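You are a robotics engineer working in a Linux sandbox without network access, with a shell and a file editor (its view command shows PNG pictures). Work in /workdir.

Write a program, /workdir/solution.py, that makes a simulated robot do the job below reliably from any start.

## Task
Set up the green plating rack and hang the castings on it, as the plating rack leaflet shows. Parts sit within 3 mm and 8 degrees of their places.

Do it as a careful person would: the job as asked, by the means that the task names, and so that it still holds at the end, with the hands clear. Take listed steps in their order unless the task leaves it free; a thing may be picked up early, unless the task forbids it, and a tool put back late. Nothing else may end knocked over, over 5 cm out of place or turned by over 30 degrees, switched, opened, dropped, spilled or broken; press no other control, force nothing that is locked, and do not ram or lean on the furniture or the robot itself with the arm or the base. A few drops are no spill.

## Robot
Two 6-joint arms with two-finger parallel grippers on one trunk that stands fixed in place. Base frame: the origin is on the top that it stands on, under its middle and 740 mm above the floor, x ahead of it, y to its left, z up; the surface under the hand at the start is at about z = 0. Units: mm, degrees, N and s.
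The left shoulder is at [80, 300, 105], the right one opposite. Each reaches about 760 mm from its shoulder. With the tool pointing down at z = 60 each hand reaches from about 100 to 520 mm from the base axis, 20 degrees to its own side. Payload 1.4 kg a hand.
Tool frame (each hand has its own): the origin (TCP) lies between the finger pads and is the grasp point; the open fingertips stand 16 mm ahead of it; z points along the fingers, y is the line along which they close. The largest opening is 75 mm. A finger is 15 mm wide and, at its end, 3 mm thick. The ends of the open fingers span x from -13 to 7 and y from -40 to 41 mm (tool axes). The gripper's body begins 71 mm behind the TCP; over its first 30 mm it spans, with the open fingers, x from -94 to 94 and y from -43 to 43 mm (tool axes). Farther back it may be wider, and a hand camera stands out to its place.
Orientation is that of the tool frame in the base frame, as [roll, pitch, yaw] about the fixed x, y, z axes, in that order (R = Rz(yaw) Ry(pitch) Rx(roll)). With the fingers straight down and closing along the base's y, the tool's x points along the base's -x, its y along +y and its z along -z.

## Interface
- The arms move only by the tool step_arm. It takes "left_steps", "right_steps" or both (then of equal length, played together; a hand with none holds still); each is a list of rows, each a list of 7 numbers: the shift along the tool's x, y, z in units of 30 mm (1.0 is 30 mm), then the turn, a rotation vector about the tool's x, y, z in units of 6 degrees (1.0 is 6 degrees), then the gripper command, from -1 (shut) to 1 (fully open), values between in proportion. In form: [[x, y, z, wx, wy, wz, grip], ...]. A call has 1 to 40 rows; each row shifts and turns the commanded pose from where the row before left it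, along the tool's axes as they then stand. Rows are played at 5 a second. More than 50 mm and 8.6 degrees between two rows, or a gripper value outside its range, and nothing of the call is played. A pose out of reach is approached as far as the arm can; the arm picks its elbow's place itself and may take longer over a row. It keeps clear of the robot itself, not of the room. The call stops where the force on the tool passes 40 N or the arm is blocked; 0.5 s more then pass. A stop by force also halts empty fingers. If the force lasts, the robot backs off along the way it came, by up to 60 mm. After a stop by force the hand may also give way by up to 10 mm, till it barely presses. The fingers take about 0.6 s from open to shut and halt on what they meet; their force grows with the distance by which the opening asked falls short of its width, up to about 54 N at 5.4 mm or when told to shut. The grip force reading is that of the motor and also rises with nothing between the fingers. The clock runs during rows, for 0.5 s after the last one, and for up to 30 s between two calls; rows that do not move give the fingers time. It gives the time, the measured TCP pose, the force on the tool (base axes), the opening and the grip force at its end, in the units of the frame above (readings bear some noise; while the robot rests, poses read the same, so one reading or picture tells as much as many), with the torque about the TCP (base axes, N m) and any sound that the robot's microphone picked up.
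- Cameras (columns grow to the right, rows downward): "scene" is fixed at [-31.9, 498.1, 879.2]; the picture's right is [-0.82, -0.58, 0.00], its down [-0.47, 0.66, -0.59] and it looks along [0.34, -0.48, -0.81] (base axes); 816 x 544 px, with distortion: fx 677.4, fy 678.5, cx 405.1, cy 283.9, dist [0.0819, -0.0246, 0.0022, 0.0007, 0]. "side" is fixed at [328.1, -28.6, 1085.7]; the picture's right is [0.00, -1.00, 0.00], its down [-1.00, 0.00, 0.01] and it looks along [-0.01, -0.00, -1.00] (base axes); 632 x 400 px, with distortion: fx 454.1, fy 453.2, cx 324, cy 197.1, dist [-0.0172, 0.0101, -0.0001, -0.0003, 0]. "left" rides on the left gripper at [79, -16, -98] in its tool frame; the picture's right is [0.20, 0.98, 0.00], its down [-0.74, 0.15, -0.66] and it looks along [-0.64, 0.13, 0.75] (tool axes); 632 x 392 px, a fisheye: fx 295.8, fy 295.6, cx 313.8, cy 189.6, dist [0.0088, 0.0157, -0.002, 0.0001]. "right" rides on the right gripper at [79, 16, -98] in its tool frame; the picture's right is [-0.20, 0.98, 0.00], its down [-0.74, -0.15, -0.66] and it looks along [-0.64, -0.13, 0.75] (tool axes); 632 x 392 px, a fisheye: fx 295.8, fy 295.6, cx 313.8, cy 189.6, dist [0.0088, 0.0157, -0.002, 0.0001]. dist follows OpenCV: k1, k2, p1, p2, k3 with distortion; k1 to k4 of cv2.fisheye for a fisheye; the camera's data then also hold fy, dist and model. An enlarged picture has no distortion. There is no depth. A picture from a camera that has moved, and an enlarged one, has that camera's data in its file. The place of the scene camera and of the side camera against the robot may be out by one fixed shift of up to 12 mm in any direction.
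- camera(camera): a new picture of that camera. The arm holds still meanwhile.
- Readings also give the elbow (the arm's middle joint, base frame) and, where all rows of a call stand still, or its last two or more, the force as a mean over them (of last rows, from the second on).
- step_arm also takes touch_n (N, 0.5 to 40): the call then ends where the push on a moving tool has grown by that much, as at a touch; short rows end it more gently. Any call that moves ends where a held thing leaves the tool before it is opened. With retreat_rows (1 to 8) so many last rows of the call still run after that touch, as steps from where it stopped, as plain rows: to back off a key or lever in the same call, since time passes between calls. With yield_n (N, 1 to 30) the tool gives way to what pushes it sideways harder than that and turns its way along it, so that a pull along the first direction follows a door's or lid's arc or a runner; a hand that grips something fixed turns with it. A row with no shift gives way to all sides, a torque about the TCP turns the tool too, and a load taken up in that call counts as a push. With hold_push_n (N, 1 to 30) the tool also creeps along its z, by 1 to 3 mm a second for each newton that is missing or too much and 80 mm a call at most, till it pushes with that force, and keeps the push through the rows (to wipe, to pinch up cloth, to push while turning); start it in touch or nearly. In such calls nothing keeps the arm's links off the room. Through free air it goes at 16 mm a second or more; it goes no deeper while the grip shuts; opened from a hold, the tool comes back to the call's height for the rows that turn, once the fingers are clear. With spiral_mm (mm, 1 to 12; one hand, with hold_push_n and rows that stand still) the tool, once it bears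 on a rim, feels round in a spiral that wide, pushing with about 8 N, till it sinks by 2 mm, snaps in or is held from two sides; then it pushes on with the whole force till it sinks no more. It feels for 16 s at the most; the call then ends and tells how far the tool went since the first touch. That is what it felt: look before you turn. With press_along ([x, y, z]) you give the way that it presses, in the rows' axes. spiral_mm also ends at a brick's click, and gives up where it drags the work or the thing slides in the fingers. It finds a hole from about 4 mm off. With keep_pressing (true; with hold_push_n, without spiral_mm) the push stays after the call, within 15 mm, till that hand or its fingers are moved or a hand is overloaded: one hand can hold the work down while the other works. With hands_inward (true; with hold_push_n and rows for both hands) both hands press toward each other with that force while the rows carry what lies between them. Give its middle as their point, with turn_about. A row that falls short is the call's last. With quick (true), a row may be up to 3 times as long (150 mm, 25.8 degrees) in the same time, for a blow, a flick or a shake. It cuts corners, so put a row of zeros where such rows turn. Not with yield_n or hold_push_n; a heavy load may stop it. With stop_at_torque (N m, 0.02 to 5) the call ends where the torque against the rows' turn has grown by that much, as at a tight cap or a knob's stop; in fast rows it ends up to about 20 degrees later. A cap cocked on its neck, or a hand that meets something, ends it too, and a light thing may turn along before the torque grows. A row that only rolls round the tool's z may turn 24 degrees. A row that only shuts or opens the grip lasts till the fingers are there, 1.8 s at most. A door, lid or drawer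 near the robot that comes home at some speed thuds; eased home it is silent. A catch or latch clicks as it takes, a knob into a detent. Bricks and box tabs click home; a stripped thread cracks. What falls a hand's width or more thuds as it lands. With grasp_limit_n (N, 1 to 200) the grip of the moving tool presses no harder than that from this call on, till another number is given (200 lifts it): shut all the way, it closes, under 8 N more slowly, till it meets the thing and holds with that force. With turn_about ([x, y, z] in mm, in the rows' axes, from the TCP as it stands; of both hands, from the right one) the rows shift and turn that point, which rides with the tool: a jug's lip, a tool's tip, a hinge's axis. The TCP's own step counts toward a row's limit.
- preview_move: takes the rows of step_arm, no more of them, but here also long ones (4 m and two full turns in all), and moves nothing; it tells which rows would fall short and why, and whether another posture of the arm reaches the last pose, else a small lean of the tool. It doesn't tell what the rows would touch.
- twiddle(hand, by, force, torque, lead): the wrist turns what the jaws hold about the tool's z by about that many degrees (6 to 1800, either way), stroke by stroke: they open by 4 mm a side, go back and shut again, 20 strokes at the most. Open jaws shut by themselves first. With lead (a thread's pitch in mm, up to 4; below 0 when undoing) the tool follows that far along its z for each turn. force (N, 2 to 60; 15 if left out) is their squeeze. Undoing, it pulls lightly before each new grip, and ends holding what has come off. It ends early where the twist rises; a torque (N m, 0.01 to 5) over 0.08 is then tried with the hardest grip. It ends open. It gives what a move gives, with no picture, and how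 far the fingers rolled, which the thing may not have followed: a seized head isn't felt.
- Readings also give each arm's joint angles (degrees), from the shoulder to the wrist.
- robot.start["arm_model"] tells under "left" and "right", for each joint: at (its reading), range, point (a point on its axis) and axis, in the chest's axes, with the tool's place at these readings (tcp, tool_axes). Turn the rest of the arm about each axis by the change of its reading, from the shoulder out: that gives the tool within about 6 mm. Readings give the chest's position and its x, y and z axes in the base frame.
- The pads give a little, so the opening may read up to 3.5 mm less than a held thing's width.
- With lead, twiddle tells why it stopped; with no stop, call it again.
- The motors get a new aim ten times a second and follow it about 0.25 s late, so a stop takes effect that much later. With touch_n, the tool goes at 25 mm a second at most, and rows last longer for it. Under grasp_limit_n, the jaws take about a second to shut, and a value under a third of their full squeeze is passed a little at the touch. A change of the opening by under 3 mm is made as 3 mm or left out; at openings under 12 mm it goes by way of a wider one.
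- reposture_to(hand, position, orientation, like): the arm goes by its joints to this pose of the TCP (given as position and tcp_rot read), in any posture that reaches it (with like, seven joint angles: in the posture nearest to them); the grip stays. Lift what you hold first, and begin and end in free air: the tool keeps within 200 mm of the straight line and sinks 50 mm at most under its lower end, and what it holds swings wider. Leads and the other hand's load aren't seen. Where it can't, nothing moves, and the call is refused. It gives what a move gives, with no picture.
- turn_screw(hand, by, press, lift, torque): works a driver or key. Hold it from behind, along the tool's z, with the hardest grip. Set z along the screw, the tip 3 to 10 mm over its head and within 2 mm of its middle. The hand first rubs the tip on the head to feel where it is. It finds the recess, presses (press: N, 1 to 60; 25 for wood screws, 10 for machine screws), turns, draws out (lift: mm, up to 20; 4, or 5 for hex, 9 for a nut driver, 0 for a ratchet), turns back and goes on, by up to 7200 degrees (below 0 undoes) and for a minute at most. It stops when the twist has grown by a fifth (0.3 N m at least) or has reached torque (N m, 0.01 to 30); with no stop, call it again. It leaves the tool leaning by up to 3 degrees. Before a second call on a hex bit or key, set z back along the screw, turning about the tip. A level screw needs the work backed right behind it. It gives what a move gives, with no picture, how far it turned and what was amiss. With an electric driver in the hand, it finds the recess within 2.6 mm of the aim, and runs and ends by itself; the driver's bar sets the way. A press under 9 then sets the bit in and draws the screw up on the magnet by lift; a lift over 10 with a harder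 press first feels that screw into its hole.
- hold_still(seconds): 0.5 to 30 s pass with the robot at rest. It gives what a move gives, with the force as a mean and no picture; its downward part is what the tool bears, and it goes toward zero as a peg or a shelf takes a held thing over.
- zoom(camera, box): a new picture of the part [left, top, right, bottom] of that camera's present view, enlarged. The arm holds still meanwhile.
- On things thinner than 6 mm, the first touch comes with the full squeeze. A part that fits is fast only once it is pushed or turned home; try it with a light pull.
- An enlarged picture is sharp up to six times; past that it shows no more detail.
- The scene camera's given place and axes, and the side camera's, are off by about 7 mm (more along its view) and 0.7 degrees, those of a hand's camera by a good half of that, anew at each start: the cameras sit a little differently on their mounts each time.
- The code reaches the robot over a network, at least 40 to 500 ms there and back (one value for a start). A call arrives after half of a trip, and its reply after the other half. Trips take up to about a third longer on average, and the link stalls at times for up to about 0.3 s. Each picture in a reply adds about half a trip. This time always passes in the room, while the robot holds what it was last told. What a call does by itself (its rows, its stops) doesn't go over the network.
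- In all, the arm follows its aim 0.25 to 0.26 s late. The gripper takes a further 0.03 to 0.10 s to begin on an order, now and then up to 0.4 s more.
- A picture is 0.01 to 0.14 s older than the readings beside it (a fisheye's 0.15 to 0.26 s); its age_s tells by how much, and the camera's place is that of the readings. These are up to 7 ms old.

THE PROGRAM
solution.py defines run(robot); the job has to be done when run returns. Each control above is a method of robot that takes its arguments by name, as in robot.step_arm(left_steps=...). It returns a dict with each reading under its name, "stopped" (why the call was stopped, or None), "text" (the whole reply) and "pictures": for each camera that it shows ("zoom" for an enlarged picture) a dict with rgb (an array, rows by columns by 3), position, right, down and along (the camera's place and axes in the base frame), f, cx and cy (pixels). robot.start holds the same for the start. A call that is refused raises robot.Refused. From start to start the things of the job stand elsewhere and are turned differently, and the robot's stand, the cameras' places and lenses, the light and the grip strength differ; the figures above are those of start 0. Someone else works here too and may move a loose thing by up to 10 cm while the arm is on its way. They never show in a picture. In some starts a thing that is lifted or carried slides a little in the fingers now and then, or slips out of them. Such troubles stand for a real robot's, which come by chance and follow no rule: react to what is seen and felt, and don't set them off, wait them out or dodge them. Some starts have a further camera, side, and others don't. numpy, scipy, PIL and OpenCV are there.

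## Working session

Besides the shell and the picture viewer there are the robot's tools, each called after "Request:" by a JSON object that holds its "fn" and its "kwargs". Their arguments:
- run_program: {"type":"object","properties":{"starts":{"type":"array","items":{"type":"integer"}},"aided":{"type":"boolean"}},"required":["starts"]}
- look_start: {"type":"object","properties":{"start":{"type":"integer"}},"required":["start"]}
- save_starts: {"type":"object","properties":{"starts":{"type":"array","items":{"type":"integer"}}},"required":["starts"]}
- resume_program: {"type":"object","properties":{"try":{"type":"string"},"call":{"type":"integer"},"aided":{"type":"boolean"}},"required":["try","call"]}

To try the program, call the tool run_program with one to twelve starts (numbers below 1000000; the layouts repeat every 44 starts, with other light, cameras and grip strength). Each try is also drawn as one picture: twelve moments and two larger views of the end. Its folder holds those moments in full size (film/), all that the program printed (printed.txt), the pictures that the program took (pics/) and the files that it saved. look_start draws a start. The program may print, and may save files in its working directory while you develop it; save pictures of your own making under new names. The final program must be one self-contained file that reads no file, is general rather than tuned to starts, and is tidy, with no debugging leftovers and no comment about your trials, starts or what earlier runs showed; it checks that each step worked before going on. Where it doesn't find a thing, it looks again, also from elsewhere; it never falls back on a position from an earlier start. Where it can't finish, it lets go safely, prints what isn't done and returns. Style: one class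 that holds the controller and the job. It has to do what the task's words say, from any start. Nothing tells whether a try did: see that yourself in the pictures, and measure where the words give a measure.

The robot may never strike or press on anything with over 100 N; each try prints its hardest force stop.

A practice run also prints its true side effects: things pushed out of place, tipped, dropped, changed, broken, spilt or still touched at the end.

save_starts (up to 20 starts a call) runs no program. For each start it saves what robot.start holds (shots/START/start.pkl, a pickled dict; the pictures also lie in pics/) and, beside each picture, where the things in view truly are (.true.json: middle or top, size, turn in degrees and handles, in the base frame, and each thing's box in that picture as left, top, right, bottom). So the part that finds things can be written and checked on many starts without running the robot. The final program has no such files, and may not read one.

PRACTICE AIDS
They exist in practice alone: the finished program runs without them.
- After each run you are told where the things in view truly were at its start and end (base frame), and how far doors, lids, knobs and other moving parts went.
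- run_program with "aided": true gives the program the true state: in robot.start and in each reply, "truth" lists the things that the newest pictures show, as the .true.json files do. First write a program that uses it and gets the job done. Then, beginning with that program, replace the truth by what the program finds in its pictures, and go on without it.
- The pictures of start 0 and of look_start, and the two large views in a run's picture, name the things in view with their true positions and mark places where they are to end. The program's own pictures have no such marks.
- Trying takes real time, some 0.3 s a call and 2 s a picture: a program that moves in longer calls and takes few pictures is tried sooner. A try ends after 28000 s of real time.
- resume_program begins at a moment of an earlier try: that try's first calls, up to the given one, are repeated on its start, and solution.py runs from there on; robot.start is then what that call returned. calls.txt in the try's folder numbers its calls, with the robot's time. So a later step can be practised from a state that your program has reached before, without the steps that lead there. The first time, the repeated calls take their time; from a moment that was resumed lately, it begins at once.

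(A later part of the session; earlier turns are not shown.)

```bash
cd /workdir && ./w.sh 57.183 520 720 200; ./lg.sh 57.183 | grep "REVIEW large" | tail -8; ls runs/057_start183 runs/057_start183/film
```

```text
[520] seat_part right large hoop
[520] travel right
[521] travel left
[523] fit#403 rack green .85 n248 [-.69 .89 1.04 .09 -.11 .12]
[523] fit#404 held large hoop .74 n177 [.36 -.01 -.59 0 0 -.01]
[524] settle 0 [1.2 -.2 1.4 .2 -.1 .] -> [1.2 -.2 1.4 .2 -.1 .] F [-2.5, -4.5, -1.2]
[526] fit#405 rack green .77 n53 [-.24 .13 -.22 .02 .06 -.02]
[527] fit#406 rack green .85 n227 [.05 -.13 .65 .01 -.07 -.01]
[527] fit#407 held large hoop .76 n176 [-.1 .09 .25 0 0 .]
[527] fit#408 refit large hoop .75 n32 [-1.27 .21 .06 0 0 .]
[527] seen True [-4.9 5.1 11.2] TRUE [-4.9 4.8 11.4 0 9.]
[528] settle 1 [-2.9 1.1 -1 0 0 .3] -> [-1.5 .7 -.4 .3 -.3 -.2] F [.2, 2.1, .0]
[530] fit#409 rack green .79 n48 [-.48 .09 -.38 .03 .08 -.04]
[531] fit#410 rack green .84 n196 [.01 .38 .86 .08 -.1 .06]
[531] fit#411 held large hoop .69 n163 [.06 -.01 .34 0 0 -.]
[531] fit#412 refit large hoop .68 n31 [-.39 .08 -.01 0 -.01 .01]
[531] seen True [-1 3.5 5.8] TRUE [-.8 3 5.4 0 9.]
[532] settle 1 [-.7 -1 -.4 -.3 .1 .2] -> [-.5 -.2 0 .4 -.1 -.5] F [.0, .6, -.5]
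[533] settle 0 [-.2 -.1 -1.2 0 -.1 .1] -> [-.2 -.1 -1.2 0 -.1 .1] F [-.9, -2.8, 1.4]
[533] before [-.2 -.1 -1.2 0 -.1 .1] TRUE [.2 4.1 1.4 -1 9.]
[534] grip 46.0 45.6 TRUE [1.4 .1 -.6 -3 23.]
[535] inspect right large hoop
[536] fit#413 rack green .64 n73 [-.05 .02 -.16 .04 .03 -.07]
[537] fit#414 rack green .87 n268 [-.41 .42 .67 -.02 -.08 .09]
[537] fit#415 at_rack large hoop .84 n202 [1.21 -3.59 -1.25 -.01 -.01 -.01]
[537] fit#416 refit large hoop .71 n119 [2.24 .02 -.9 0 -.16 -.1]
[537] plan large hoop
[537] -> right [383 -91 23.] grasp [0 6 27 113 -113 25.] via (array([215., -160., 18.]), 120) 7.3
[537] pick right large hoop 
[538] travel right
[540] fit#417 part large hoop .89 n92 [382 -90.8 21.3 2.1]
[540] CORRECT right [383 -109 44.] [.8 -.2 1.5] [.1 0 .]
[540] is [381.0, -92.0, 23.0, -88.0, 0]
[542] fit#418 part large hoop .86 n91 [382.1 -89.6 21.9 2.1]
[542] is [381.0, -92.0, 23.0, -88.0, 0]
[543] settle 0 [0 -1.4 -.8 .1 .2 -.] -> [0 -1.4 -.8 .1 .2 -.] F [-.2, .3, .8]
[544] grip 0 6.2 
[545] set_down right
[545] travel right
[547] settle 0 [-.8 .8 -1.2 .2 .1 -.] -> [-.8 .8 -1.2 .2 .1 -.] F [-1.1, 1.0, 1.1]
[549] TOUCH 1.1 [-.1 .3 -1.1 0 -.2 .] F [-1.6, .7, 5.9]
[551] grip 21.0 21.1 
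[552] plan large hoop
[552] -> left [215 -160 18.] grasp [-8 0 8 0 135 .] via False 4.0
[552] pick left large hoop 
[552] travel right
[554] travel left
[556] fit#419 part large hoop .26 n186 [220.5 -166 19.4 120.]
[556] fit#420 part large hoop .34 n186 [227 -176.2 6 125.]
[556] fit#421 part large hoop .51 n168 [213.6 -158.4 20.3 128.]
[556] is [227.0, -179.0, 4.0, -107.0, 90]
[557] plan large hoop
[557] -> right [214 -158 20.] grasp [-8 0 8 0 135 .] via False 7.7
[557] pick right large hoop 
[557] travel left
[559] travel right
[561] fit#422 part large hoop .08 n192 [214.2 -158.2 20.8 127.9]
[561] fit#423 part large hoop .77 n150 [228.8 -177.4 4.9 117.8]
[561] CORRECT right [216 -161 32.] [-14.7 19.3 15.4] [-.3 .4 .1]
[561] is [227.0, -179.0, 4.0, -107.0, 90]
[563] fit#424 part large hoop .49 n209 [228.4 -178 3.5 117.8]
[563] fit#425 part large hoop .52 n199 [228.4 -177.9 3.3 115.7]
[563] is [227.0, -179.0, 4.0, -107.0, 90]
[567] settle 3 [-.9 .2 -2.2 -.4 0 .2] -> [-.7 .1 -2.1 -.7 .1 .1] F [-3.9, -1.6, 6.6]
[568] grip 0 34.6 
[569] seat_part right large hoop
[569] travel left
[570] travel right
[573] fit#426 rack green .92 n251 [-.13 .47 1.39 .08 -.18 .02]
[573] fit#427 held large hoop .42 n170 [.26 .45 1.55 .01 .01 -.]
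[573] fit#428 held large hoop .39 n173 [.74 .44 1.62 2.29 1.65 .26]
[573] fit#429 held large hoop .68 n130 [.3 .6 2.2 -.6 -11.27 -.08]
[573] travel right
[576] fit#430 held large hoop .38 n171 [-.71 -.5 -.87 -.01 .01 -.]
[576] fit#431 held large hoop .37 n177 [-.57 -.54 -.81 -1.27 3.58 -.29]
[576] fit#432 held large hoop .46 n147 [2.36 -.22 -1.28 .08 -5.1 -.28]
[576] fit#433 held large hoop .28 n169 [.69 1.17 2.89 -.19 3.03 -.82]
[576] fit#434 held large hoop .56 n124 [-2.02 .06 2.03 -1.71 -6.63 -.02]
[576] fit#435 held large hoop .50 n129 [-3.62 1.48 2.97 1.3 10.26 -2.97]
[576] fit#436 held large hoop .56 n123 [-1.85 0 1.26 -.52 4.51 -4.49]
[576] fit#437 held large hoop .64 n121 [-2.94 .81 2.59 -.62 2.86 -2.24]
[576] !! seat_part the large hoop does not go into its seat
[576] PRINT the large hoop does not go into its seat 
[576] recover
[576] set_down right
[576] travel right
[578] settle 0 [1.3 .3 .4 0 -.3 -.3] -> [1.3 .3 .4 0 -.3 -.3] F [-.6, .7, 1.5]
[582] TOUCH -8.6 [5.9 0 6.1 -.1 -.1 .2] F [-1.0, .0, 6.3]
[584] grip 50.0 49.6 
[585] survey
[585] travel left
[586] travel right
[588] fit#438 check_rack frame v229scene .99 n494 [.94 -.5 0 .01 -.01 .09]
[589] fit#439 find_tray tray v230scene 1.00 n181 [365.1 -143.7 0 2.]
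[589] fit#440 find_tray large hoop v230scene .25 n153 [.93 1.45 -.07 0 -.01 .]
[589] fit#441 find_tray large hoop v230scene .22 n148 [1.28 1.56 .01 0 -.01 .]
[589] fit#442 find_tray large hoop v230scene .16 n144 [1.46 -.09 .35 0 -.01 -.]
[589] fit#443 find_tray large hoop v230scene .58 n26 [1.51 1.03 .22 0 0 .]
[590] fit#444 find_block block v231scene .36 n118 [526.7 -350.8 .1 88.2]
[591] fit#445 find_block block v232scene .22 n108 [644.7 -19.5 0 176.7]
[592] fit#446 find_block block v233scene .09 n90 [562.6 529.9 0 156.2]
[593] fit#447 identify large hoop v234scene .23 n79 [376.3 -46.2 18.2 94.2]
[593] fit#448 identify large hoop v234scene .26 n78 [379.9 -52.2 6.6 7.3]
[594] fit#449 identify large hoop v235scene .23 n137 [295.3 -132.2 22.5 2.8]
[594] fit#450 identify large hoop v235scene .19 n182 [296.5 -143.2 17.5 -27.]
[595] fit#451 identify large hoop v236scene .00 n119 [214.8 -159.9 18 .]
[595] fit#452 identify large hoop v236scene .00 n167 [218.5 -169.7 6.5 -135.]
[596] fit#453 identify large hoop v237scene .11 n76 [484.7 89.5 18.4 40.3]
[596] fit#454 identify large hoop v237scene .10 n117 [491.4 82.4 8.4 -3.2]
[597] fit#455 identify large hoop v238scene .27 n37 [507.9 113.2 17.9 48.5]
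[597] fit#456 identify large hoop v238scene .09 n67 [511.5 96.1 6.6 -88.9]
[598] fit#457 identify large hoop v239scene .10 n130 [477.8 29.8 18.2 -3.4]
[598] fit#458 identify large hoop v239scene .13 n119 [483.2 16.6 7.9 150.4]
[599] fit#459 identify large hoop v240scene .07 n90 [470.3 -79.4 17.9 32.2]
[599] fit#460 identify large hoop v240scene .08 n142 [464.3 -91.6 5 -6.9]
[600] fit#461 identify large hoop v241scene .23 n81 [509 -20.6 18.4 -7.8]
[600] fit#462 identify large hoop v241scene .32 n115 [528.2 -23.8 10 -1.9]
[601] fit#463 identify large hoop v242scene .92 n163 [259.3 -271.4 18.4 110.7]
[602] fit#464 identify large hoop v243scene .57 n44 [259.5 -271.8 17.3 109.]
[602] fit#465 identify large hoop v243scene .79 n38 [264.8 -285.8 3.9 -133.]
[603] fit#466 identify large hoop v244scene .52 n144 [562.4 -50.6 17.9 44.7]
[603] fit#467 identify large hoop v244scene .43 n139 [561.6 -61.6 5.1 -10.7]
[603] travel left
[606] fit#468 find_tray tray v246scene 1.00 n21 [365.2 -143.7 0 2.]
[607] fit#469 find_block block v247scene .00 n77 [214.6 -698.5 0 121.5]
[608] fit#470 find_block block v248scene .09 n91 [562.5 529.9 0 156.1]
[609] fit#471 identify large hoop v249scene .84 n43 [259.5 -271.9 17.3 108.9]
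[610] fit#472 identify large hoop v250scene .12 n76 [485 89.3 18.5 40.1]
[610] fit#473 identify large hoop v250scene .15 n97 [493.8 82.9 8.3 36.8]
[611] fit#474 identify large hoop v251scene .43 n28 [511.7 111.1 18 44.1]
[611] fit#475 identify large hoop v251scene .11 n75 [511 96.6 6.5 -87.1]
[612] fit#476 identify large hoop v252scene .13 n71 [481.3 26.7 18.4 40.7]
[612] fit#477 identify large hoop v252scene .13 n126 [484.1 15.8 7.7 157.2]
[613] fit#478 identify large hoop v253scene .00 n125 [214.8 -159.9 18 30.]
[613] fit#479 identify large hoop v253scene .00 n164 [218.5 -169.7 6.5 90.]
[614] fit#480 identify large hoop v254scene .22 n74 [509.9 -11.3 18 170.5]
[614] fit#481 identify large hoop v254scene .31 n118 [528.1 -22.8 9.5 -8.7]
[615] fit#482 identify ring v255scene .23 n88 [167.8 -106.1 11.7 159.6]
[615] fit#483 identify ring v255scene .17 n108 [165.3 -105.7 5.7 83.6]
[615] fit#484 identify hook v255scene .96 n159 [168.6 -106.1 6.1 -100.]
[616] fit#485 identify large hoop v256scene .55 n88 [562.3 -47.9 17.8 38.3]
[616] fit#486 identify large hoop v256scene .45 n139 [561.6 -61.7 5 -11.6]
[617] fit#487 identify large hoop v257scene .24 n80 [143.7 -104.1 17.9 95.8]
[617] fit#488 identify large hoop v257scene .27 n84 [147.1 -107.2 5.3 91.9]
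[620] fit#489 find_tray tray .66 n110 [369.3 -148.3 .5 2.3]
[621] fit#490 find_tray tray .25 n199 [172.5 74.2 .1 -.8]
[622] fit#491 find_tray tray .30 n142 [700.5 -261.3 -.4 140.8]
[623] fit#492 find_tray tray .28 n79 [698.4 -170.9 -.1 139.]
[624] fit#493 identify large hoop .00 n168 [214.8 -159.9 18 150.]
[624] fit#494 identify large hoop .00 n143 [220.4 -179.4 6.5 90.]
[625] fit#495 identify large hoop .75 n75 [271.9 -309.3 3.3 -96.8]
[625] fit#496 identify large hoop .48 n132 [268.1 -304.2 5.7 119.1]
[626] fit#497 identify ring .22 n119 [115.4 100.4 3.4 -139.6]
[626] fit#498 identify ring .24 n129 [116.1 100.8 6.5 -134.]
[626] fit#499 identify hook .29 n136 [103.8 113.3 6.3 -88.5]
[627] fit#500 identify ring .18 n108 [139 118.9 11.6 94.3]
[627] fit#501 identify ring .15 n110 [139.5 116.5 6.2 78.6]
[627] fit#502 identify hook .96 n163 [143.5 116.5 6.9 -83.5]
[628] fit#503 find_tray tray .79 n112 [369.5 -147.8 .4 1.7]
[628] fit#504 find_tray large hoop .25 n36 [.82 .58 .14 0 0 .]
[628] fit#505 find_tray large hoop .00 n0 [0 0 0 0 0 .]
[628] fit#506 find_tray large hoop .44 n27 [-.79 .96 -.82 0 0 .]
[628] fit#507 find_tray large hoop .77 n101 [-.08 .26 .2 0 .02 -.01]
[630] travel left
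[634] plan large hoop
[634] -> right [259 -271 18.] grasp [-7 0 9 0 141 .] via False 5.0
[634] pick right large hoop 
[635] travel right
[637] fit#508 part large hoop .28 n178 [257.5 -271.3 18.3 110.7]
[637] fit#509 part large hoop .39 n172 [261.2 -281.7 4.7 118.7]
[637] fit#510 part large hoop .55 n174 [258 -274.2 10.6 108.9]
[637] is [264.0, -288.0, 4.0, 75.0, 90]
[638] plan large hoop
[638] -> right [428 -93 23.] grasp [-7 0 9 0 141 .] via False 7.9
[638] pick right large hoop 
[639] travel right
[641] fit#511 part large hoop .90 n134 [422.2 -88.7 21.9 1.7]
[641] CORRECT right [420 -95 32.] [5.7 -4.8 1.4] [.3 -.2 .]
[641] is [421.0, -90.0, 23.0, -88.0, 0]
[643] fit#512 part large hoop .82 n152 [423.4 -88.4 21.1 1.7]
[643] is [421.0, -90.0, 23.0, -88.0, 0]
[647] settle 3 [-1.1 .5 -1.6 -.2 -.1 -.] -> [-1.8 .3 -1.2 -.2 -.3 -.1] F [.6, 1.0, 3.4]
[648] grip 0 35.0 
[649] seat_part right large hoop
[649] travel left
[650] travel right
[652] fit#513 rack green .93 n221 [0 .39 .32 .03 -.02 .03]
[652] fit#514 held large hoop .83 n164 [-.81 -.04 -.11 0 -.01 -.02]
[653] settle 0 [1.1 .7 1.4 .2 -.2 .1] -> [1.1 .7 1.4 .2 -.2 .1] F [-2.0, -3.7, -.5]
[655] fit#515 rack green .94 n221 [.8 1.73 -.95 .34 -.06 -.]
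[656] fit#516 rack green .86 n208 [.12 -.46 -.17 -.11 .04 .02]
[656] fit#517 held large hoop .82 n163 [-.12 .05 .17 0 -.02 -.01]
[656] fit#518 refit large hoop .00 n0 [0 0 0 0 0 .]
[656] seen True [-2.5 2.2 11.3] TRUE [-2.2 2.1 11.4 0 9.]
[657] settle 1 [-.5 2.2 .3 .1 -.1 .] -> [-.3 .6 .3 -.1 0 -.1] F [-1.3, -.4, -.8]
[659] fit#519 rack green .95 n219 [.45 1.86 -1 .32 -.04 .]
[660] fit#520 rack green .83 n196 [.01 .25 .66 .04 -.09 .]
[660] fit#521 held large hoop .86 n154 [-.93 .04 .44 0 0 -.01]
[660] fit#522 refit large hoop .00 n0 [0 0 0 0 0 .]
[660] seen True [-.8 0 2.9] TRUE [-1.1 .1 2.4 0 9.]
[661] settle 1 [-.5 -.5 -2.1 -.2 .1 .1] -> [0 -.2 1.5 .4 -.2 -.3] F [1.0, 4.6, -.6]
[663] settle 1 [-.4 -.8 -1.5 .1 -.1 -.1] -> [-.3 -.3 -1.3 -.2 0 -.1] F [-1.7, -5.5, -.8]
[663] before [-.3 -.3 -1.3 -.2 0 -.1] TRUE [-.1 .2 .4 0 9.]
[664] grip 46.0 46.1 TRUE [.9 1.2 .4 0 6.]
[665] inspect right large hoop
[666] fit#523 rack green .94 n224 [.25 1.71 -1.07 .3 -.01 .01]
[667] fit#524 rack green .93 n222 [.09 .36 .25 .02 0 .03]
[667] fit#525 at_rack large hoop .85 n197 [.94 .82 .47 0 -.02 -.]
[667] fit#526 refit large hoop .00 n0 [0 0 0 0 0 .]
[667] plan large hoop
[667] -> right [258 -274 11.] grasp [-7 0 9 0 141 .] via False 13.2
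[667] pick right large hoop 
[668] travel right
[671] fit#527 part large hoop .36 n179 [261.6 -283.3 6.1 108.9]
[671] fit#528 part large hoop .83 n181 [262.8 -288.3 4.8 107.2]
[671] CORRECT right [260 -276 22.] [-4.7 14.1 5.8] [-.3 .4 .1]
[671] is [264.0, -288.0, 4.0, 75.0, 90]
[673] fit#529 part large hoop .65 n192 [264.3 -291.1 3.9 107.2]
[673] is [264.0, -288.0, 4.0, 75.0, 90]
[677] settle 3 [-2.3 -.1 -3.8 0 -.1 -.2] -> [-2 -.4 -3.7 0 -.4 -.1] F [-3.7, 1.0, 8.3]
[678] text ['stopped in row 1 (right hand): the force on the tool passed its limit at 40 N']
[678] !! pick the right arm stopped: stopped in row 1 (right hand): the force on the tool passed its limit at 40 N
[678] PRINT the right arm stopped: stopped in row 1 (right hand): the force on the tool passed its limit at 40 N 
[678] recover
[680] grip 46.0 46.2 
[681] review
[681] travel left
[682] travel right
[684] fit#530 gauged_view green v286scene 1.00 n797 [.17 -.6 .1 -.05 -.09 .17]
[684] REVIEW large hoop [.2 .4 -.] 2 yaw 0 s1.50 TRUE [.2 .3 .4 1 25.]
[684] REVIEW large hoop [1.2 .5 .1] 2 yaw -2 s1.39 TRUE [1.4 .1 -.6 -3 23.]
[684] REVIEW large hoop [.4 .8 -.] 2 yaw 0 s1.48 TRUE [.9 1.2 .4 0 6.]
[684] survey
[685] fit#546 check_rack frame v287scene .99 n485 [.46 -.49 -.01 .01 -.01 .12]
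[686] fit#547 find_tray tray v288scene 1.00 n177 [364.9 -143.7 0 2.1]
[686] fit#548 find_tray large hoop v288scene .25 n156 [.97 1.46 -.07 0 -.01 .]
[686] fit#549 find_tray large hoop v288scene .22 n148 [1.22 1.47 0 0 -.01 .]
[686] fit#550 find_tray large hoop v288scene .17 n144 [1.48 .26 .3 0 -.01 -.]
[686] fit#551 find_tray large hoop v288scene .63 n19 [1.51 1.41 .15 0 0 .]
[687] fit#552 find_block block v289scene .36 n118 [526.7 -350.8 .1 88.2]
[688] fit#553 find_block block v290scene .21 n108 [644.1 -19.8 0 176.6]
[689] fit#554 find_block block v291scene .09 n91 [562.4 529.9 0 156.1]
[690] fit#555 identify large hoop v292scene .22 n212 [267.4 -91.3 18.1 28.9]
[690] fit#556 identify large hoop v292scene .21 n141 [265.9 -107.4 7.7 9.5]
[691] fit#557 identify large hoop v293scene .00 n162 [219.5 -172.2 3.5 -135.]
[691] fit#558 identify large hoop v293scene .00 n164 [218.5 -169.7 6.5 90.]
[692] fit#559 identify large hoop v294scene .21 n101 [484.5 87.1 18.5 42.9]
[692] fit#560 identify large hoop v294scene .11 n96 [493.3 82.5 8.9 40.9]
[693] fit#561 identify large hoop v295scene .17 n54 [507.1 113.4 17.9 49.7]
[693] fit#562 identify large hoop v295scene .06 n69 [513.1 93 7.3 -90.4]
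[694] fit#563 identify large hoop v296scene .23 n87 [481 27.1 18.3 36.8]
[694] fit#564 identify large hoop v296scene .16 n90 [489.1 18.8 9.1 49.6]
[695] fit#565 identify large hoop v297scene .06 n50 [482.5 -84.4 18.4 -.8]
[695] fit#566 identify large hoop v297scene .02 n104 [475.3 -99.3 7 -82.2]
[696] fit#567 identify large hoop v298scene .18 n71 [509.6 -10.4 17.9 166.6]
[696] fit#568 identify large hoop v298scene .37 n115 [527.9 -24.9 10 -7.7]
[697] fit#569 identify large hoop v299scene .94 n158 [260.3 -295.8 4.5 -63.1]
[697] travel left
[700] fit#570 find_block block v301scene .00 n77 [214.3 -698.8 0 121.5]
[701] fit#571 find_block block v302scene .09 n91 [562.5 529.9 0 156.1]
[702] fit#572 identify ring v303scene .19 n93 [167.7 -105.8 12 160.2]
[702] fit#573 identify ring v303scene .18 n105 [165 -104.9 6.6 83.6]
[702] fit#574 identify hook v303scene .96 n160 [168.7 -106.1 6.1 -100.1]
[705] fit#575 identify ring .22 n121 [114.5 99.9 3.4 -138.1]
[705] fit#576 identify ring .29 n108 [114.2 99.7 6.6 1.1]
[705] fit#577 identify hook .27 n145 [103.7 113.2 6.5 -89.5]
[706] fit#578 identify ring .19 n96 [139 122.7 11.5 .3]
[706] fit#579 identify ring .17 n105 [138.7 116 6.3 76.8]
[706] fit#580 identify hook .97 n163 [142.6 116.3 7.1 -83.5]
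[708] travel left
[712] plan large hoop
[712] -> right [260 -296 4.] grasp [-13 0 4 0 118 .] via False 6.7
[712] pick right large hoop 
[712] travel left
[714] travel right
[716] fit#581 part large hoop .86 n211 [259.1 -295.9 4 -63.8]
[716] CORRECT right [259 -291 18.] [1.2 0 .4] [.2 0 .]
[716] is [260.0, -298.0, 4.0, 97.0, 90]
[718] fit#582 part large hoop .79 n210 [259 -296 4 -63.4]
[718] is [260.0, -298.0, 4.0, 97.0, 90]
[719] settle 0 [.5 .5 -.1 0 -.1 -.1] -> [.5 .5 -.1 0 -.1 -.1] F [-.7, 2.7, 3.8]
[720] grip 0 35.0 
[684] REVIEW large hoop [.2 .4 -.] 2 yaw 0 s1.50 TRUE [.2 .3 .4 1 25.]
[684] REVIEW large hoop [1.2 .5 .1] 2 yaw -2 s1.39 TRUE [1.4 .1 -.6 -3 23.]
[684] REVIEW large hoop [.4 .8 -.] 2 yaw 0 s1.48 TRUE [.9 1.2 .4 0 6.]
[743] REVIEW large hoop [.2 .4 .] 2 yaw 0 s1.48 TRUE [.2 .3 .4 1 25.]
[743] REVIEW large hoop [1.1 .5 .1] 2 yaw -1 s1.38 TRUE [1.4 .1 -.6 -3 23.]
[743] REVIEW large hoop [.4 .8 -.] 2 yaw 0 s1.50 TRUE [.9 1.2 .4 0 6.]
[743] REVIEW large hoop [-.2 .6 .1] 2 yaw 0 s1.46 TRUE [-.4 1.1 .4 -16 80.]
runs/057_start183:
calls.txt
dbg.pkl
film
film.png
log.txt
obs0000.pkl
obs0200.pkl
pics
printed.txt
solution.py

runs/057_start183/film:
00_0s.png
01_56s.png
02_109s.png
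03_187s.png
04_265s.png
05_414s.png
06_596s.png
07_867s.png
08_1014s.png
09_1254s.png
10_1469s.png
11_1773s.png
```

```bash
cd /workdir && grep -n "def " src/p5.py && sed -n '/def sight_part/,/def lift/p' src/p5.py
```

```text
3:    def way_in(self, kind, tool, on_rack):
16:    def best_reach(self, arm, kind, pose, grasp, on_rack, ignored=None):
59:    def best_turn(self, seat, yaw):
70:    def best_seating(self, arm, seat, grasp):
79:    def best_release(self, arm, thing, pose, grasp):
84:    def free_places(self, thing):
98:    def tries_with(self, arm, grasp, pose):
104:    def plan(self, seat):
110:        def picks(thing, pose, choices):
138:    def sight_part(self, arm, thing, near, first):
171:    def holds_well(arm):
174:    def sight_held(self, arm, view=None, margin=.12):
186:        def tipped(tip, turns):
201:    def watch(self, arm, thing, tool):
210:        def promise(q):
216:        def merit(q):
239:    def sight_at_rack(self, arm, thing, free=False):
272:    def refit(self, view, shape, thing, found, first_view):
283:    def pick(self, arm, thing, grasp):
293:        def way():
326:    def lift(self, arm):
340:    def let_go(self, arm):
352:    def back_out(self, arm):
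363:    def touch_down(self, arm, target):
372:    def set_down(self, arm, places):
402:    def bring(self, arm, place, tolerance=None, about=np.eye(4), look=False, pace=6., free=True):
419:    def held_miss(self, arm, place, about=np.eye(4)):
424:    def lay_bar(self, arm, place):
429:        def tilted(along, up, tilt):
439:    def hang_casting(self, arm, place):
450:    def dip_hook(self, arm, place):
462:    def plant_hook(self, arm, place):
469:    def seat_part(self, arm, seat):
500:    def seat_miss(self, seat):
506:    def inspect(self, arm, seat):
513:    def remeasure(self, thing, views):
535:    def review_seat(self, seat, views):
548:    def look_closer(self, thing):
565:    def review(self):
579:    def turn_hook(self, seat):
596:    def best_hold(self, thing):
606:    def take_hold(self, seat):
612:    def shift_casting(self, seat):
621:    def take_out(self, seat):
627:    def is_done(self, seat, limits=(2.2, 5.5)):
630:    def bears_castings(self, seat):
633:    def needs_work(self, seat):
637:    def fetch(self, seat):
660:    def work_on(self, seat):
672:    def free_hand(self, arm):
684:    def unload(self, arm):
693:    def attempt(self, step, *arguments, tries=1):
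703:    def complete(self, seats):
715:    def recover(self):
721:    def run(self):
736:def run(robot):
    def sight_part(self, arm, thing, near, first):
        """Measures a part anew, around the point `near`, with a hand's camera; tells whether it is still there."""
        shape, is_bar, doubt = CLOSE_UPS[thing.kind], thing.kind == 'bar', 4. if first else 1.5
        points = apply(thing.pose, shape.balls[:, :3])
        view = self.look_at(arm.name, points[norm(points - near, axis=1) < 75], (5 + 4 * doubt) * (1 + is_bar), 3)
        hidden = self.masked_for(view, thing)
        turns = {'bar': [.4, .4, doubt / 2], 'hook': [1, 1, 2 * doubt]}.get(thing.kind, [.2] * 3)
        around = [frame(*shift) @ thing.pose for shift in itertools.product((-2.5 * doubt, 0, 2.5 * doubt), repeat=3)]
        searches = [([thing.pose], [doubt, doubt, doubt / 2, *turns]), (around, [1.25 * doubt] * 3 + [1, 1, 2 * doubt])]
        if first and not is_bar:
            searches.append(([thing.pose, *propped(thing.pose)], [6, 6, 4, 9, 9, 9]))
        if first and thing.kind in ('ring', 'medium hoop'):  # one that has rolled away may lean on something
            searches.append(([frame(*pose[:3, 3], rz=yaw) @ frame(ry=lean) for pose in around[1::6]
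                              for yaw in range(0, 180, 20) for lean in (-15, 15)], [6, 6, 4, 8, 8, 8]))
        margin = .3 if shape.colour in ('copper', 'gold') else .12
        found = likeliest((best_fit(view, shape, *search, hidden) for search in searches), shape.colour, margin)
        tumbled = first and is_bar and not (found and found.score > .62) and tumbled_bar(view, thing.pose, hidden)
        found = tumbled or found
        if not found or abs((found.pose - thing.pose)[:3, 3]).max() > doubt * (2 + 4 * found.score):
            return False
        if first and is_bar:
            found.pose = by_prong_tips(view, found.pose, hidden)
            if not bar_ends_show(view, found.pose, hidden) or prong_tips_show(view, found.pose, hidden) < -.7:
                return False
        if first and shape.colour == 'silver' and found.count < .27 * outline_length(view, shape, found.pose):
            return False
        in_hand = inv(self.tool_pose(arm)) @ found.pose
        if first and not tumbled and norm(twist(inv(thing.pose) @ found.pose)[3:]) < 18:
            self.correct_arm(arm, apply(found.pose @ inv(thing.pose), near), near)
        thing.pose = self.tool_pose(arm) @ in_hand
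        return True

    @staticmethod
    def holds_well(arm):
        return -3.5 < arm.opening - arm.width < 2

    def sight_held(self, arm, view=None, margin=.12):
        """Measures how the part lies between the fingers, unless the rack hides it; it may have tipped there."""
        kind, tool = arm.held.kind, self.tool_pose(arm)
        if not self.holds_well(arm):
            raise Setback(f'the {arm.name} hand has lost the {kind}')
        points = apply(arm.hold, SHAPES[kind].balls[:, :3])
        at_rack, view = bool(view), view or self.look_at(arm.name, apply(tool, points[points[:, 0] > -45]), 10, 3)
        self.carry_along()
        hidden = self.masked_for(view, arm.held)
        if len(outline(view, CLOSE_UPS[kind], arm.held.pose, hidden)[0]) < 25 and at_rack:
            return Bag(pose=arm.held.pose, cov=spread([1.5] * 6))

        def tipped(tip, turns):
            guess = frame(z=12, ry=tip) @ frame(z=-12) @ arm.hold
            cov = spread([2.5, .5, 2.5, *turns], inv(guess) @ frame(z=12))
            return fit(view, CLOSE_UPS[kind], tool @ guess, cov, hidden)

        askew = 3 if kind in RADIUS or arm.width > 15 else .5
        ways = [(0, [.15] * 3)] * (kind in RADIUS)
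        ways += [(tip, [askew, 5, askew]) for tip in sorted(range(-75, 76, 15), key=abs)]
        found = likeliest(itertools.starmap(tipped, ways), SHAPES[kind].colour, margin)
        if not found:
            raise Setback(f'the {kind} has shifted in the {arm.name} hand')
        arm.hold = inv(tool) @ found.pose
        self.carry_along()
        return found

    def watch(self, arm, thing, tool):
        """Stands the idle arm where its camera will see from the side a part that `arm` brings to the rack."""
        idle, goal, shape = self.other(arm), self.solve(arm, tool), SHAPES[thing.kind]
        if arm.held:
            thing.pose = tool @ arm.hold
        middle = thing.pose[:3, 3]
        busy_ray = unit(middle - (tool @ arm.mount)[:3, 3])
        others = self.room_for(arm, tool)

        def promise(q):
            camera = self.tool_pose(idle, q) @ idle.mount
            seen = apply(inv(camera), middle)
            framed = seen[2] > 0 and (abs(seen[:2] / seen[2] - [0, -.2]) < [.6, .25]).all()
            return framed * norm(np.cross(busy_ray, unit(middle - camera[:3, 3])))

        def merit(q):
            posed = self.tool_pose(idle, q)
            balls = self.body_balls(idle, q, posed, idle.opening)
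            if balls[:, 2].min() < 95 or self.gap(balls, others, [thing], 20., True) < 20:
                return -1.
            view = Bag(name=idle.name, rgb=np.zeros((200, 200)), f=500., centre=np.zeros(2), pose=posed @ idle.mount)
            view.centre = 100 - project(view, middle)
            view.hidden = self.robot_mask(view, [(idle, q, posed), (arm, goal, tool)])
            shown, whole = (len(outline(view, shape, thing.pose, hidden)[0])
                            for hidden in (self.masked_for(view, thing), 0 * view.hidden))
            return promise(q) * shown / max(1, whole)

        best, best_merit = idle.q, merit(idle.q) if promise(idle.q) else 0.
        if best_merit < .18:
            aside = PARKED + [self.idle_swing(idle, self.rack.pose) + 12 * idle.side, 0, 0, 0, 0, 0]
            low, high = aside - [35, 3, 25, 35, 35, 100], aside + [35, 45, 25, 3, 35, 100]
            postures = (q for q in np.random.default_rng(0).uniform(low, high, (3000, 6)) if promise(q) > .5)
            merits = ((q, value) for q in postures if (value := merit(q)) >= 0)
            best = max([(best, best_merit + .05), *itertools.islice(merits, 20)], key=lambda pair: pair[1])[0]
        self.carry_along()
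        if best is not idle.q:
            self.travel(idle, best)

    def sight_at_rack(self, arm, thing, free=False):
        """Measures a part against the rack: across its line of sight with this hand, and along it with the other."""
        shape = CLOSE_UPS[thing.kind]
        self.carry_along()
        try:
            side_view = self.sight_rack(self.other(arm), thing.pose[:3, 3])
            side_pose = inv(self.rack.pose) @ side_view.pose
        except Setback:
            side_view = None
        view = self.sight_rack(arm)
        expected = thing.pose
        if arm.held:
            found = self.sight_held(arm, view, .12 * (thing.kind not in RADIUS))
        else:
            ways = [[1.5] * 3 + [.15] * 3] * (thing.kind in RADIUS)
            ways += [[far] * 3 + SEAT_PLAY[thing.kind] for far in (1.5, 5)]
            found = likeliest((fit(view, shape, thing.pose, spread(way), self.masked_for(view, thing)) for way in ways),
                              shape.colour)
        if not found:
            return False
        if thing.kind in RADIUS and not free:  # it may have tipped on its prong, so its size tells little
            ray = unit((found.pose - view.pose)[:3, 3])
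            found.pose = frame(*ray * (ray @ (expected - found.pose)[:3, 3])) @ found.pose
        if side_view:
            side_view.pose = self.rack.pose @ side_pose
            side_view.hidden = self.robot_mask(side_view)
            found = self.refit(side_view, shape, thing, found, view)
        thing.on_rack = inv(self.rack.pose) @ found.pose
        if arm.held:
            arm.hold = inv(self.tool_pose(arm)) @ found.pose
        self.carry_along()
        return True

    def refit(self, view, shape, thing, found, first_view):
        """Improves a fit, chiefly along the line of sight of the view that it came from."""
        camera = apply(inv(found.pose), first_view.pose[:3, 3])
        spot = np.array([0, 60 * np.sign(camera[1]) * (thing.kind == 'bar'), 0])
        ray = unit(spot - camera)
        turns = [.15] * 3 if thing.kind in RADIUS else [.4 * play for play in SEAT_PLAY[thing.kind]]
        cov = found.cov + spread([.35] * 3 + turns, frame(*spot))
        cov[:3, :3] += 3 ** 2 * np.outer(ray, ray)
        better = fit(view, shape, found.pose, cov, self.masked_for(view, thing), (7, 5, 4, 3, 3))
        return better if better.score > GOOD_SCORE[shape.colour] else found

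    def pick(self, arm, thing, grasp):
        """Closes a hand on a part, looking at it twice on the way, unless it lies too differently for this grasp."""
        on_rack = thing.seat is not None
        reach = self.best_reach(arm, thing.kind, thing.pose, grasp, on_rack, thing)
        if not reach:
            raise Setback(f'no room to take the {thing.kind}')
        self.make_way(arm, reach.tool)
        self.get_in_step(arm, afresh=True)
        grip = inv(thing.pose) @ reach.tool

        def way():
            if on_rack and thing.kind == 'bar':
                return [thing.pose @ grip @ frame(z=-back) for back in (36, 15, 0)]
            return self.way_in(thing.kind, thing.pose @ grip, on_rack)

        self.travel(arm, self.solve(arm, way()[0]), grasp.width + SPARE_OPENING[on_rack])
        arm.way_out = [self.tool_pose(arm)]
        for first, part in ((True, slice(1, -1)), (False, slice(-1, None))):
            if on_rack:
                self.sight_rack(arm)
            elif not self.sight_part(arm, thing, reach.tool[:3, 3], first):
                self.empty_places.append(thing.pose[:3, 3])
                self.forget(thing)
                raise Setback(f'the {thing.kind} is not where it was')
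            elif norm(twist(inv(reach.tool) @ thing.pose @ grip)[3:]) > 18:
                self.back_out(arm)
                return
            self.glide(arm, way()[part], 7.)
        target = thing.pose @ grip
        if (self.tool_pose(arm) - target)[2, 3] > 5 and not on_rack:  # a finger may stand on an edge beside the part
            self.set_grip(arm, grasp.width + 4)
            self.glide(arm, [target], 5., free=False)
        if norm((self.tool_pose(arm) - target)[:3, 3]) > 6:
            self.in_doubt = True
            raise Setback(f'something is in the way to the {thing.kind}')
        self.settle(arm, target, target @ frame(z=12), [1.2, 1.8, 1.2, 2.5, 3, 2.5])
        hold = inv(self.tool_pose(arm)) @ thing.pose
        arm.held, arm.width = thing, grasp.width
        arm.hold = arm.first_hold = grasp.righting @ frame(*(hold - inv(grip))[:3] @ grip[:, 3] * [1, 0, 1]) @ inv(grip)
        self.set_grip(arm, 0)
        if not self.holds_well(arm):
            raise Setback(f'the fingers missed the {thing.kind}')

    def lift(self, arm):
```

```bash
cd /workdir && sed -n '/^def best_fit/,/^def bar_ends_show/p' src/p2.py | head -120; sed -n '/def identify/,/def find_block/p' src/p4.py; sed -n '/def correct_arm/,/^    def [a-z]*(/p' src/p4.py src/p3.py | head -30; cat v.py
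```

```text
def best_fit(view, shape, guesses, sigmas, hidden):
    """The best fit from several guesses, each uncertain by `sigmas` in upright axes."""
    starts = []
    for guess in guesses:
        cov = spread(sigmas, inv(guess) @ frame(*guess[:3, 3]))
        starts.append((*slide(view, shape, guess, cov, hidden), guess, cov))
    starts.sort(key=lambda start: -start[0])
    fits = [fit(view, shape, guess, cov, hidden, start=pose) for _, pose, guess, cov in starts[:4]]
    return max(fits, key=lambda found: found.score * found.count / (found.count + 30))


def likeliest(fits, colour, margin=.12):
    """The first of these fits unless it lacks that margin and a later one is clearly better; None if none is good."""
    best = Bag(score=-1.)
    for found in fits:
        if found.score > best.score + .12 or found.score > GOOD_SCORE[colour] > best.score:
            best = found
        if best.score > GOOD_SCORE[colour] + margin:
            break
    return best if best.score > GOOD_SCORE[colour] else None


def support(view, shape, pose, hidden):
    """How strongly the picture shows a shape's outline just where it is."""
    points, at, normals = outline(view, shape, pose, hidden)
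    if len(at) < 8:
        return 0.
    near = at[:, None] + np.arange(-1.5, 1.6)[:, None] * normals[:, None]
    return np.clip(edge_response(view, shape, points, near, normals).max(1), 0, 2).mean()


def stands_out(view, shape, pose, hidden):
    """Whether a shape has more of its colour than what is around it.  A silver outline alone also fits a hole."""
    body = paint(view, shape.hulls, pose)
    inside, around = (tint(view, shape.colour)[mask > hidden] for mask in (body, grown(body, 7) - grown(body, 2)))
    return min(len(inside), len(around)) > 10 and np.percentile(inside, 70) - np.percentile(around, 70) > .05


def changes(view, before):
    """The pixels that differ from an earlier view by more than a shadow; their `marks` are the same four points."""
    new, warp = tint(view, 'pale'), cv2.getPerspectiveTransform(before.marks, view.marks)
    old = cv2.warpPerspective(tint(before, 'pale'), warp, new.shape[::-1], borderMode=cv2.BORDER_REPLICATE)
    shift = cv2.phaseCorrelate(*(image - cv2.blur(image, (9, 9)) for image in (old, new)))[0]
    change = new - ndimage.shift(old, np.clip(shift[::-1], -2, 2), order=1, mode='nearest')
    return (change > .08) | (change < -.3)


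def filled(view, shape, pose, hidden, pixel_mask):
    """How much more of a mask lies within a shape's outline than around it."""
    body = paint(view, shape.hulls, pose)
    inside, around = (pixel_mask[mask > hidden] for mask in (body, grown(body, 7) - grown(body, 2)))
    return (inside.sum() + 30) / (len(inside) + 60) - around.sum() / (len(around) + 60)


def bar_ends_show(view, pose, hidden):
    def identify(self, view, kind, blob):
        """The pose in which a part of this kind explains a patch best."""
        shape, hidden, top = SHAPES[kind], self.masked(view), self.top_under(blob.middle)
        pixel = project(view, blob.middle)
        for block in self.loose('block'):
            (point, camera), half = apply(inv(block.pose), [blob.middle, view.pose[:3, 3]]), SHAPES['block'].half
            if (point - np.clip(point, -half, half))[:2] @ (camera - point)[:2] < 0:  # it lies behind the block
                hidden |= grown(paint(view, SHAPES['block'].hulls, block.pose), 2)

        def on_patch(pose):
            middle = apply(pose, shape.edges[:, :3].mean(0))
            return frame(*(ground(view, pixel, middle[2]) - middle)) @ pose

        if kind == 'hook':
            poses = [frame(z=top, rz=yaw) @ rest for rest in resting(kind) for yaw in range(0, 360, 15)]
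        elif kind in RADIUS:
            upright, flat = resting(kind)
            poses = [frame(z=min(top, 5), rz=yaw) @ upright for yaw in range(0, 180, 15)] + [frame(z=top) @ flat]
        else:  # a bar's body looks much the same however it lies, so its prongs have to tell
            spare, fits = max(0, 231 - blob.length) / 2, []
            for (number, rest), turn in itertools.product(enumerate(resting(kind)), (90, -90)):
                centred = on_patch(frame(z=top, rz=blob.heading + turn) @ rest)
                poses = [centred @ frame(y=shift) for shift in {0, -spare, spare}]
                found = best_fit(view, shape, poses, [4, 4, 1, 1.5, 1.5, 3], hidden)
                prongs = support(view, SHAPES['prongs'], found.pose, hidden) / 2
                tips = prong_tips_show(view, found.pose, hidden)
                fits.append((found.score * (1 + tips) + prongs - number / 9, found))
            return max(fits, key=lambda pair: pair[0])[1]
        found = best_fit(view, shape, list(map(on_patch, poses)), [4, 4, 1, 1.5, 1.5, 9], hidden)
        if found.score > .8 or not any(tried.kind == kind for tried in self.tries):
            return found
        poses = propped(poses[-1] if kind in RADIUS else found.pose)
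        if kind == 'hook':  # it can also lie on its back
            poses += [frame(z=top + 7, rz=yaw) @ frame(ry=-99) @ frame(rz=roll)
                      for yaw in range(0, 360, 15) for roll in (0, -30, 30, -58, 58)]
        tilted = best_fit(view, shape, list(map(on_patch, poses)), [4, 4, 2, 8, 8, 9], hidden)
        return tilted if tilted.score > max(.72, found.score + .12) else found

    def tray_places(self, wide):
        """Sets of poses to try for the tray: where it was last seen, then those that a wide view suggests."""
        yield from ([tray.pose] for tray in self.loose('tray'))
        allowed = (MAP_CELLS[..., :2] @ self.walls[:, :2].T + self.walls[:, 2] < -30).all(-1)
        allowed &= (norm(MAP_CELLS, axis=-1) < 750) & (MAP_CELLS[..., 0] > 100)
        for guess in tray_guesses(wide, self.masked(wide), allowed):
            yield [guess @ frame(rz=turn) for turn in (0, 90, -7, 83, 7, 97)]

    def find_tray(self, wide):
        """Finds the tray and the hoops that stand in its slots."""
        for guesses in self.tray_places(wide):
            view = self.look_at(wide.name, apply(guesses[0], SHAPES['tray'].hulls[0]), 30)
            found = best_fit(view, SHAPES['tray'], guesses, [4, 4, .7, .2, .2, 3], self.masked(view))
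            if found.count < 90 and len(guesses) == 1:
                return
            if found.count >= 90 and found.score > .75:
                break
        else:
            return
        pose = max(found.pose, found.pose @ frame(rz=180), key=lambda way:
                   sum(support(view, SHAPES[kind], way @ slot, view.hidden) for kind, slot in TRAY_SLOTS)
                   + sum(2 * way[:, 0] @ tray.pose[:, 0] for tray in self.loose('tray')))
        if not self.loose('tray'):
            self.note('tray', pose)
        tray = self.loose('tray')[0]
        if wide.name in self.fixed or norm((pose - tray.pose)[:3, 3]) > 15:
            tray.pose = pose
        for kind, slot in TRAY_SLOTS:
            if self.is_wanted(kind, pose @ slot):
                hidden = self.masked(view)
                found = fit(view, SHAPES[kind], pose @ slot, spread([1, 1.5, .7, .1, .1, .1]), hidden)
                if found.score > .45 and found.count > 40 and stands_out(view, SHAPES[kind], found.pose, hidden):
                    self.note(kind, found.pose)

    def find_block(self, wide):
    def correct_arm(self, arm, seen, surveyed):
        """Corrects an arm's errors by how far from its surveyed place the hand sees a point."""
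        rider = inv(self.tool_pose(arm)) @ frame(*seen)
        rows = self.error_rows(lambda errors: self.tool_pose(arm, errors=errors) @ rider)[:3]
        weight, miss = inv(rows @ self.errors_cov @ rows.T + np.diag(np.square([2.5, 2.5, 1.2]))), surveyed - seen
        gain = self.errors_cov @ rows.T @ weight
        self.errors += gain @ miss / max(1, np.sqrt(miss @ weight @ miss / 15))
        self.errors_cov -= gain @ rows @ self.errors_cov
        self.carry_along()

    def sight_rack(self, arm, near=None):
        """Measures the rack with a hand's camera, which corrects both the rack's pose and the arm's errors."""
        arm.trim = np.eye(4)
        self.carry_along()
        points, lens = apply(self.rack.pose, SHAPES['frame'].balls[:, :3]), self.lenses[arm.name]
        if near is None:
            at, inside = self.raw_pixels(arm.name, points)
            column = np.clip(at[inside, 0].mean() - lens['cx'], -70, 70) if inside.any() else 0
            view = self.take_view(arm.name, np.array([lens['cx'] + column, lens['cy']]), np.full(2, np.inf))
        else:
            points = np.vstack([points[norm(points - near, axis=1) < 135], near + 25 * CORNERS])
            view = self.look_at(arm.name, points, 8)
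        shape = self.gauge_shape()

        def seen(errors):
            return inv(self.tool_pose(arm, errors=errors) @ arm.mount) @ frame(*errors[-3:-1], rz=errors[-1])

        before = self.errors.copy(), self.errors_cov.copy()
        for doubt, noise in (((.2, .05), .4), ((1, .3), 1.2), ((6, 2), 1.2), (None, 1.2)):
            if doubt:
"""v.py run fit-numbers... | who=NAME | view=N | map"""
from dv import *
def rundir(r):
    a=str(r).split('.');return glob.glob(f'/workdir/runs/{int(a[0]):03d}_'+('start'+a[1] if a[1:] else '*'))[0]
def load(r):
    D=pickle.load(open(rundir(r)+'/dbg.pkl','rb'))
    if 'obs' not in D: D['obs']=[o for p in sorted(glob.glob(rundir(r)+'/obs*.pkl')) for o in pickle.load(open(p,'rb'))]
    return D
def fitview(D,n):
    f=D['fits'][n];v=getview(D,f['v']);v.pose=f['cam'];return f,v,cv2.imdecode(f['hidden'],0),{**SHAPES,'cbar':CLOSE_UPS['bar']}.get(f['kind']) or (hand_shape(75.) if f['kind']=='dark' else SHAPES['frame'])
def fitim(D,n,S):
    f,v,h,sh=fitview(D,n);return over(v,[(sh,f['pose'])],S,hidden=h,txt=f"#{n} {f['who']} {f['score']:.2f}")
def getview(D,i):
    o=D['obs'][i];return Bag(name=o['name'],rgb=cv2.imdecode(o['jpg'],1),f=o['f'],centre=o['centre'],pose=o['pose'],cache={},hidden=cv2.imdecode(o['hidden'],0),id=i)
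def job(D):
    j=object.__new__(PlatingRackJob);vars(j).update(D['st']);return j
def mapim(j,z=2):
    d=j.clutter_depth;im=np.dstack([(d>0)*np.where(j.clutter_tall,200,110)+30]*3).astype(np.uint8);im=cv2.resize(im,None,fx=z,fy=z,interpolation=0)
    for t in j.things:
        for H in apply(t.pose,SHAPES[t.kind].hulls): cv2.fillConvexPoly(im,cv2.convexHull(((H[:,:2]-MAP_LOW)[:,::-1]/MAP_CELL*z).astype(np.int32)),{'green':(0,200,0),'pale':(90,60,60),'silver':(255,255,255)}.get(SHAPES[t.kind].colour,(0,140,255)))
    return im[::-1,::-1].copy()
if __name__=='__main__':
    ims=[];S=400;N=4
    for a in sys.argv[1:]:
        if a[0]=='r' and a[1].isdigit(): D=load(a[1:])
        elif a[0]=='s' and a[1:].isdigit(): S=int(a[1:]);N=1600//S
        elif a=='map': m=mapim(job(D));ims.append(cv2.resize(m,None,fx=S/800,fy=S/800,interpolation=cv2.INTER_AREA))
        elif a[0]=='v': ims.append(over(getview(D,int(a[1:])),[],S,txt=a))
        else:
            F=[int(a)] if a.isdigit() else range(*map(int,a.split(':'))) if ':' in a else [n for n,f in enumerate(D['fits']) if a in f['who']+' '+f['kind']]
            ims+=[fitim(D,n,S) for n in F]
    show(ims,min(N,len(ims)))
def fullview(r,D,i,pxmm,T=None,cam=None):
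    o=D['obs'][i];p=sorted(glob.glob(rundir(r)+'/pics/*zoom*.png'),key=lambda s:int(s.split('/')[-1].split('_')[0]))[i];rgb=cv2.imread(p)[...,::-1];v=getview(D,i);k=rgb.shape[1]/v.rgb.shape[1];J=json.load(open(p[:-4]+'.json'))
    k=min(1,pxmm*norm(T[:3,3]-cam[:3,3])/J['f']);w=mkview(dict(J,rgb=np.ascontiguousarray(rgb)),cam,k);w.hidden=cv2.resize(v.hidden,w.rgb.shape[1::-1],interpolation=0);w.name=v.name;return w
```

```bash
cd /workdir && python3 v.py s400 r57.183 421 423 463 510 528 529 >/dev/null 2>&1; ls -la m.png
```

```text
-rw-r--r-- 1 agent agent 754561 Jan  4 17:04 m.png
```

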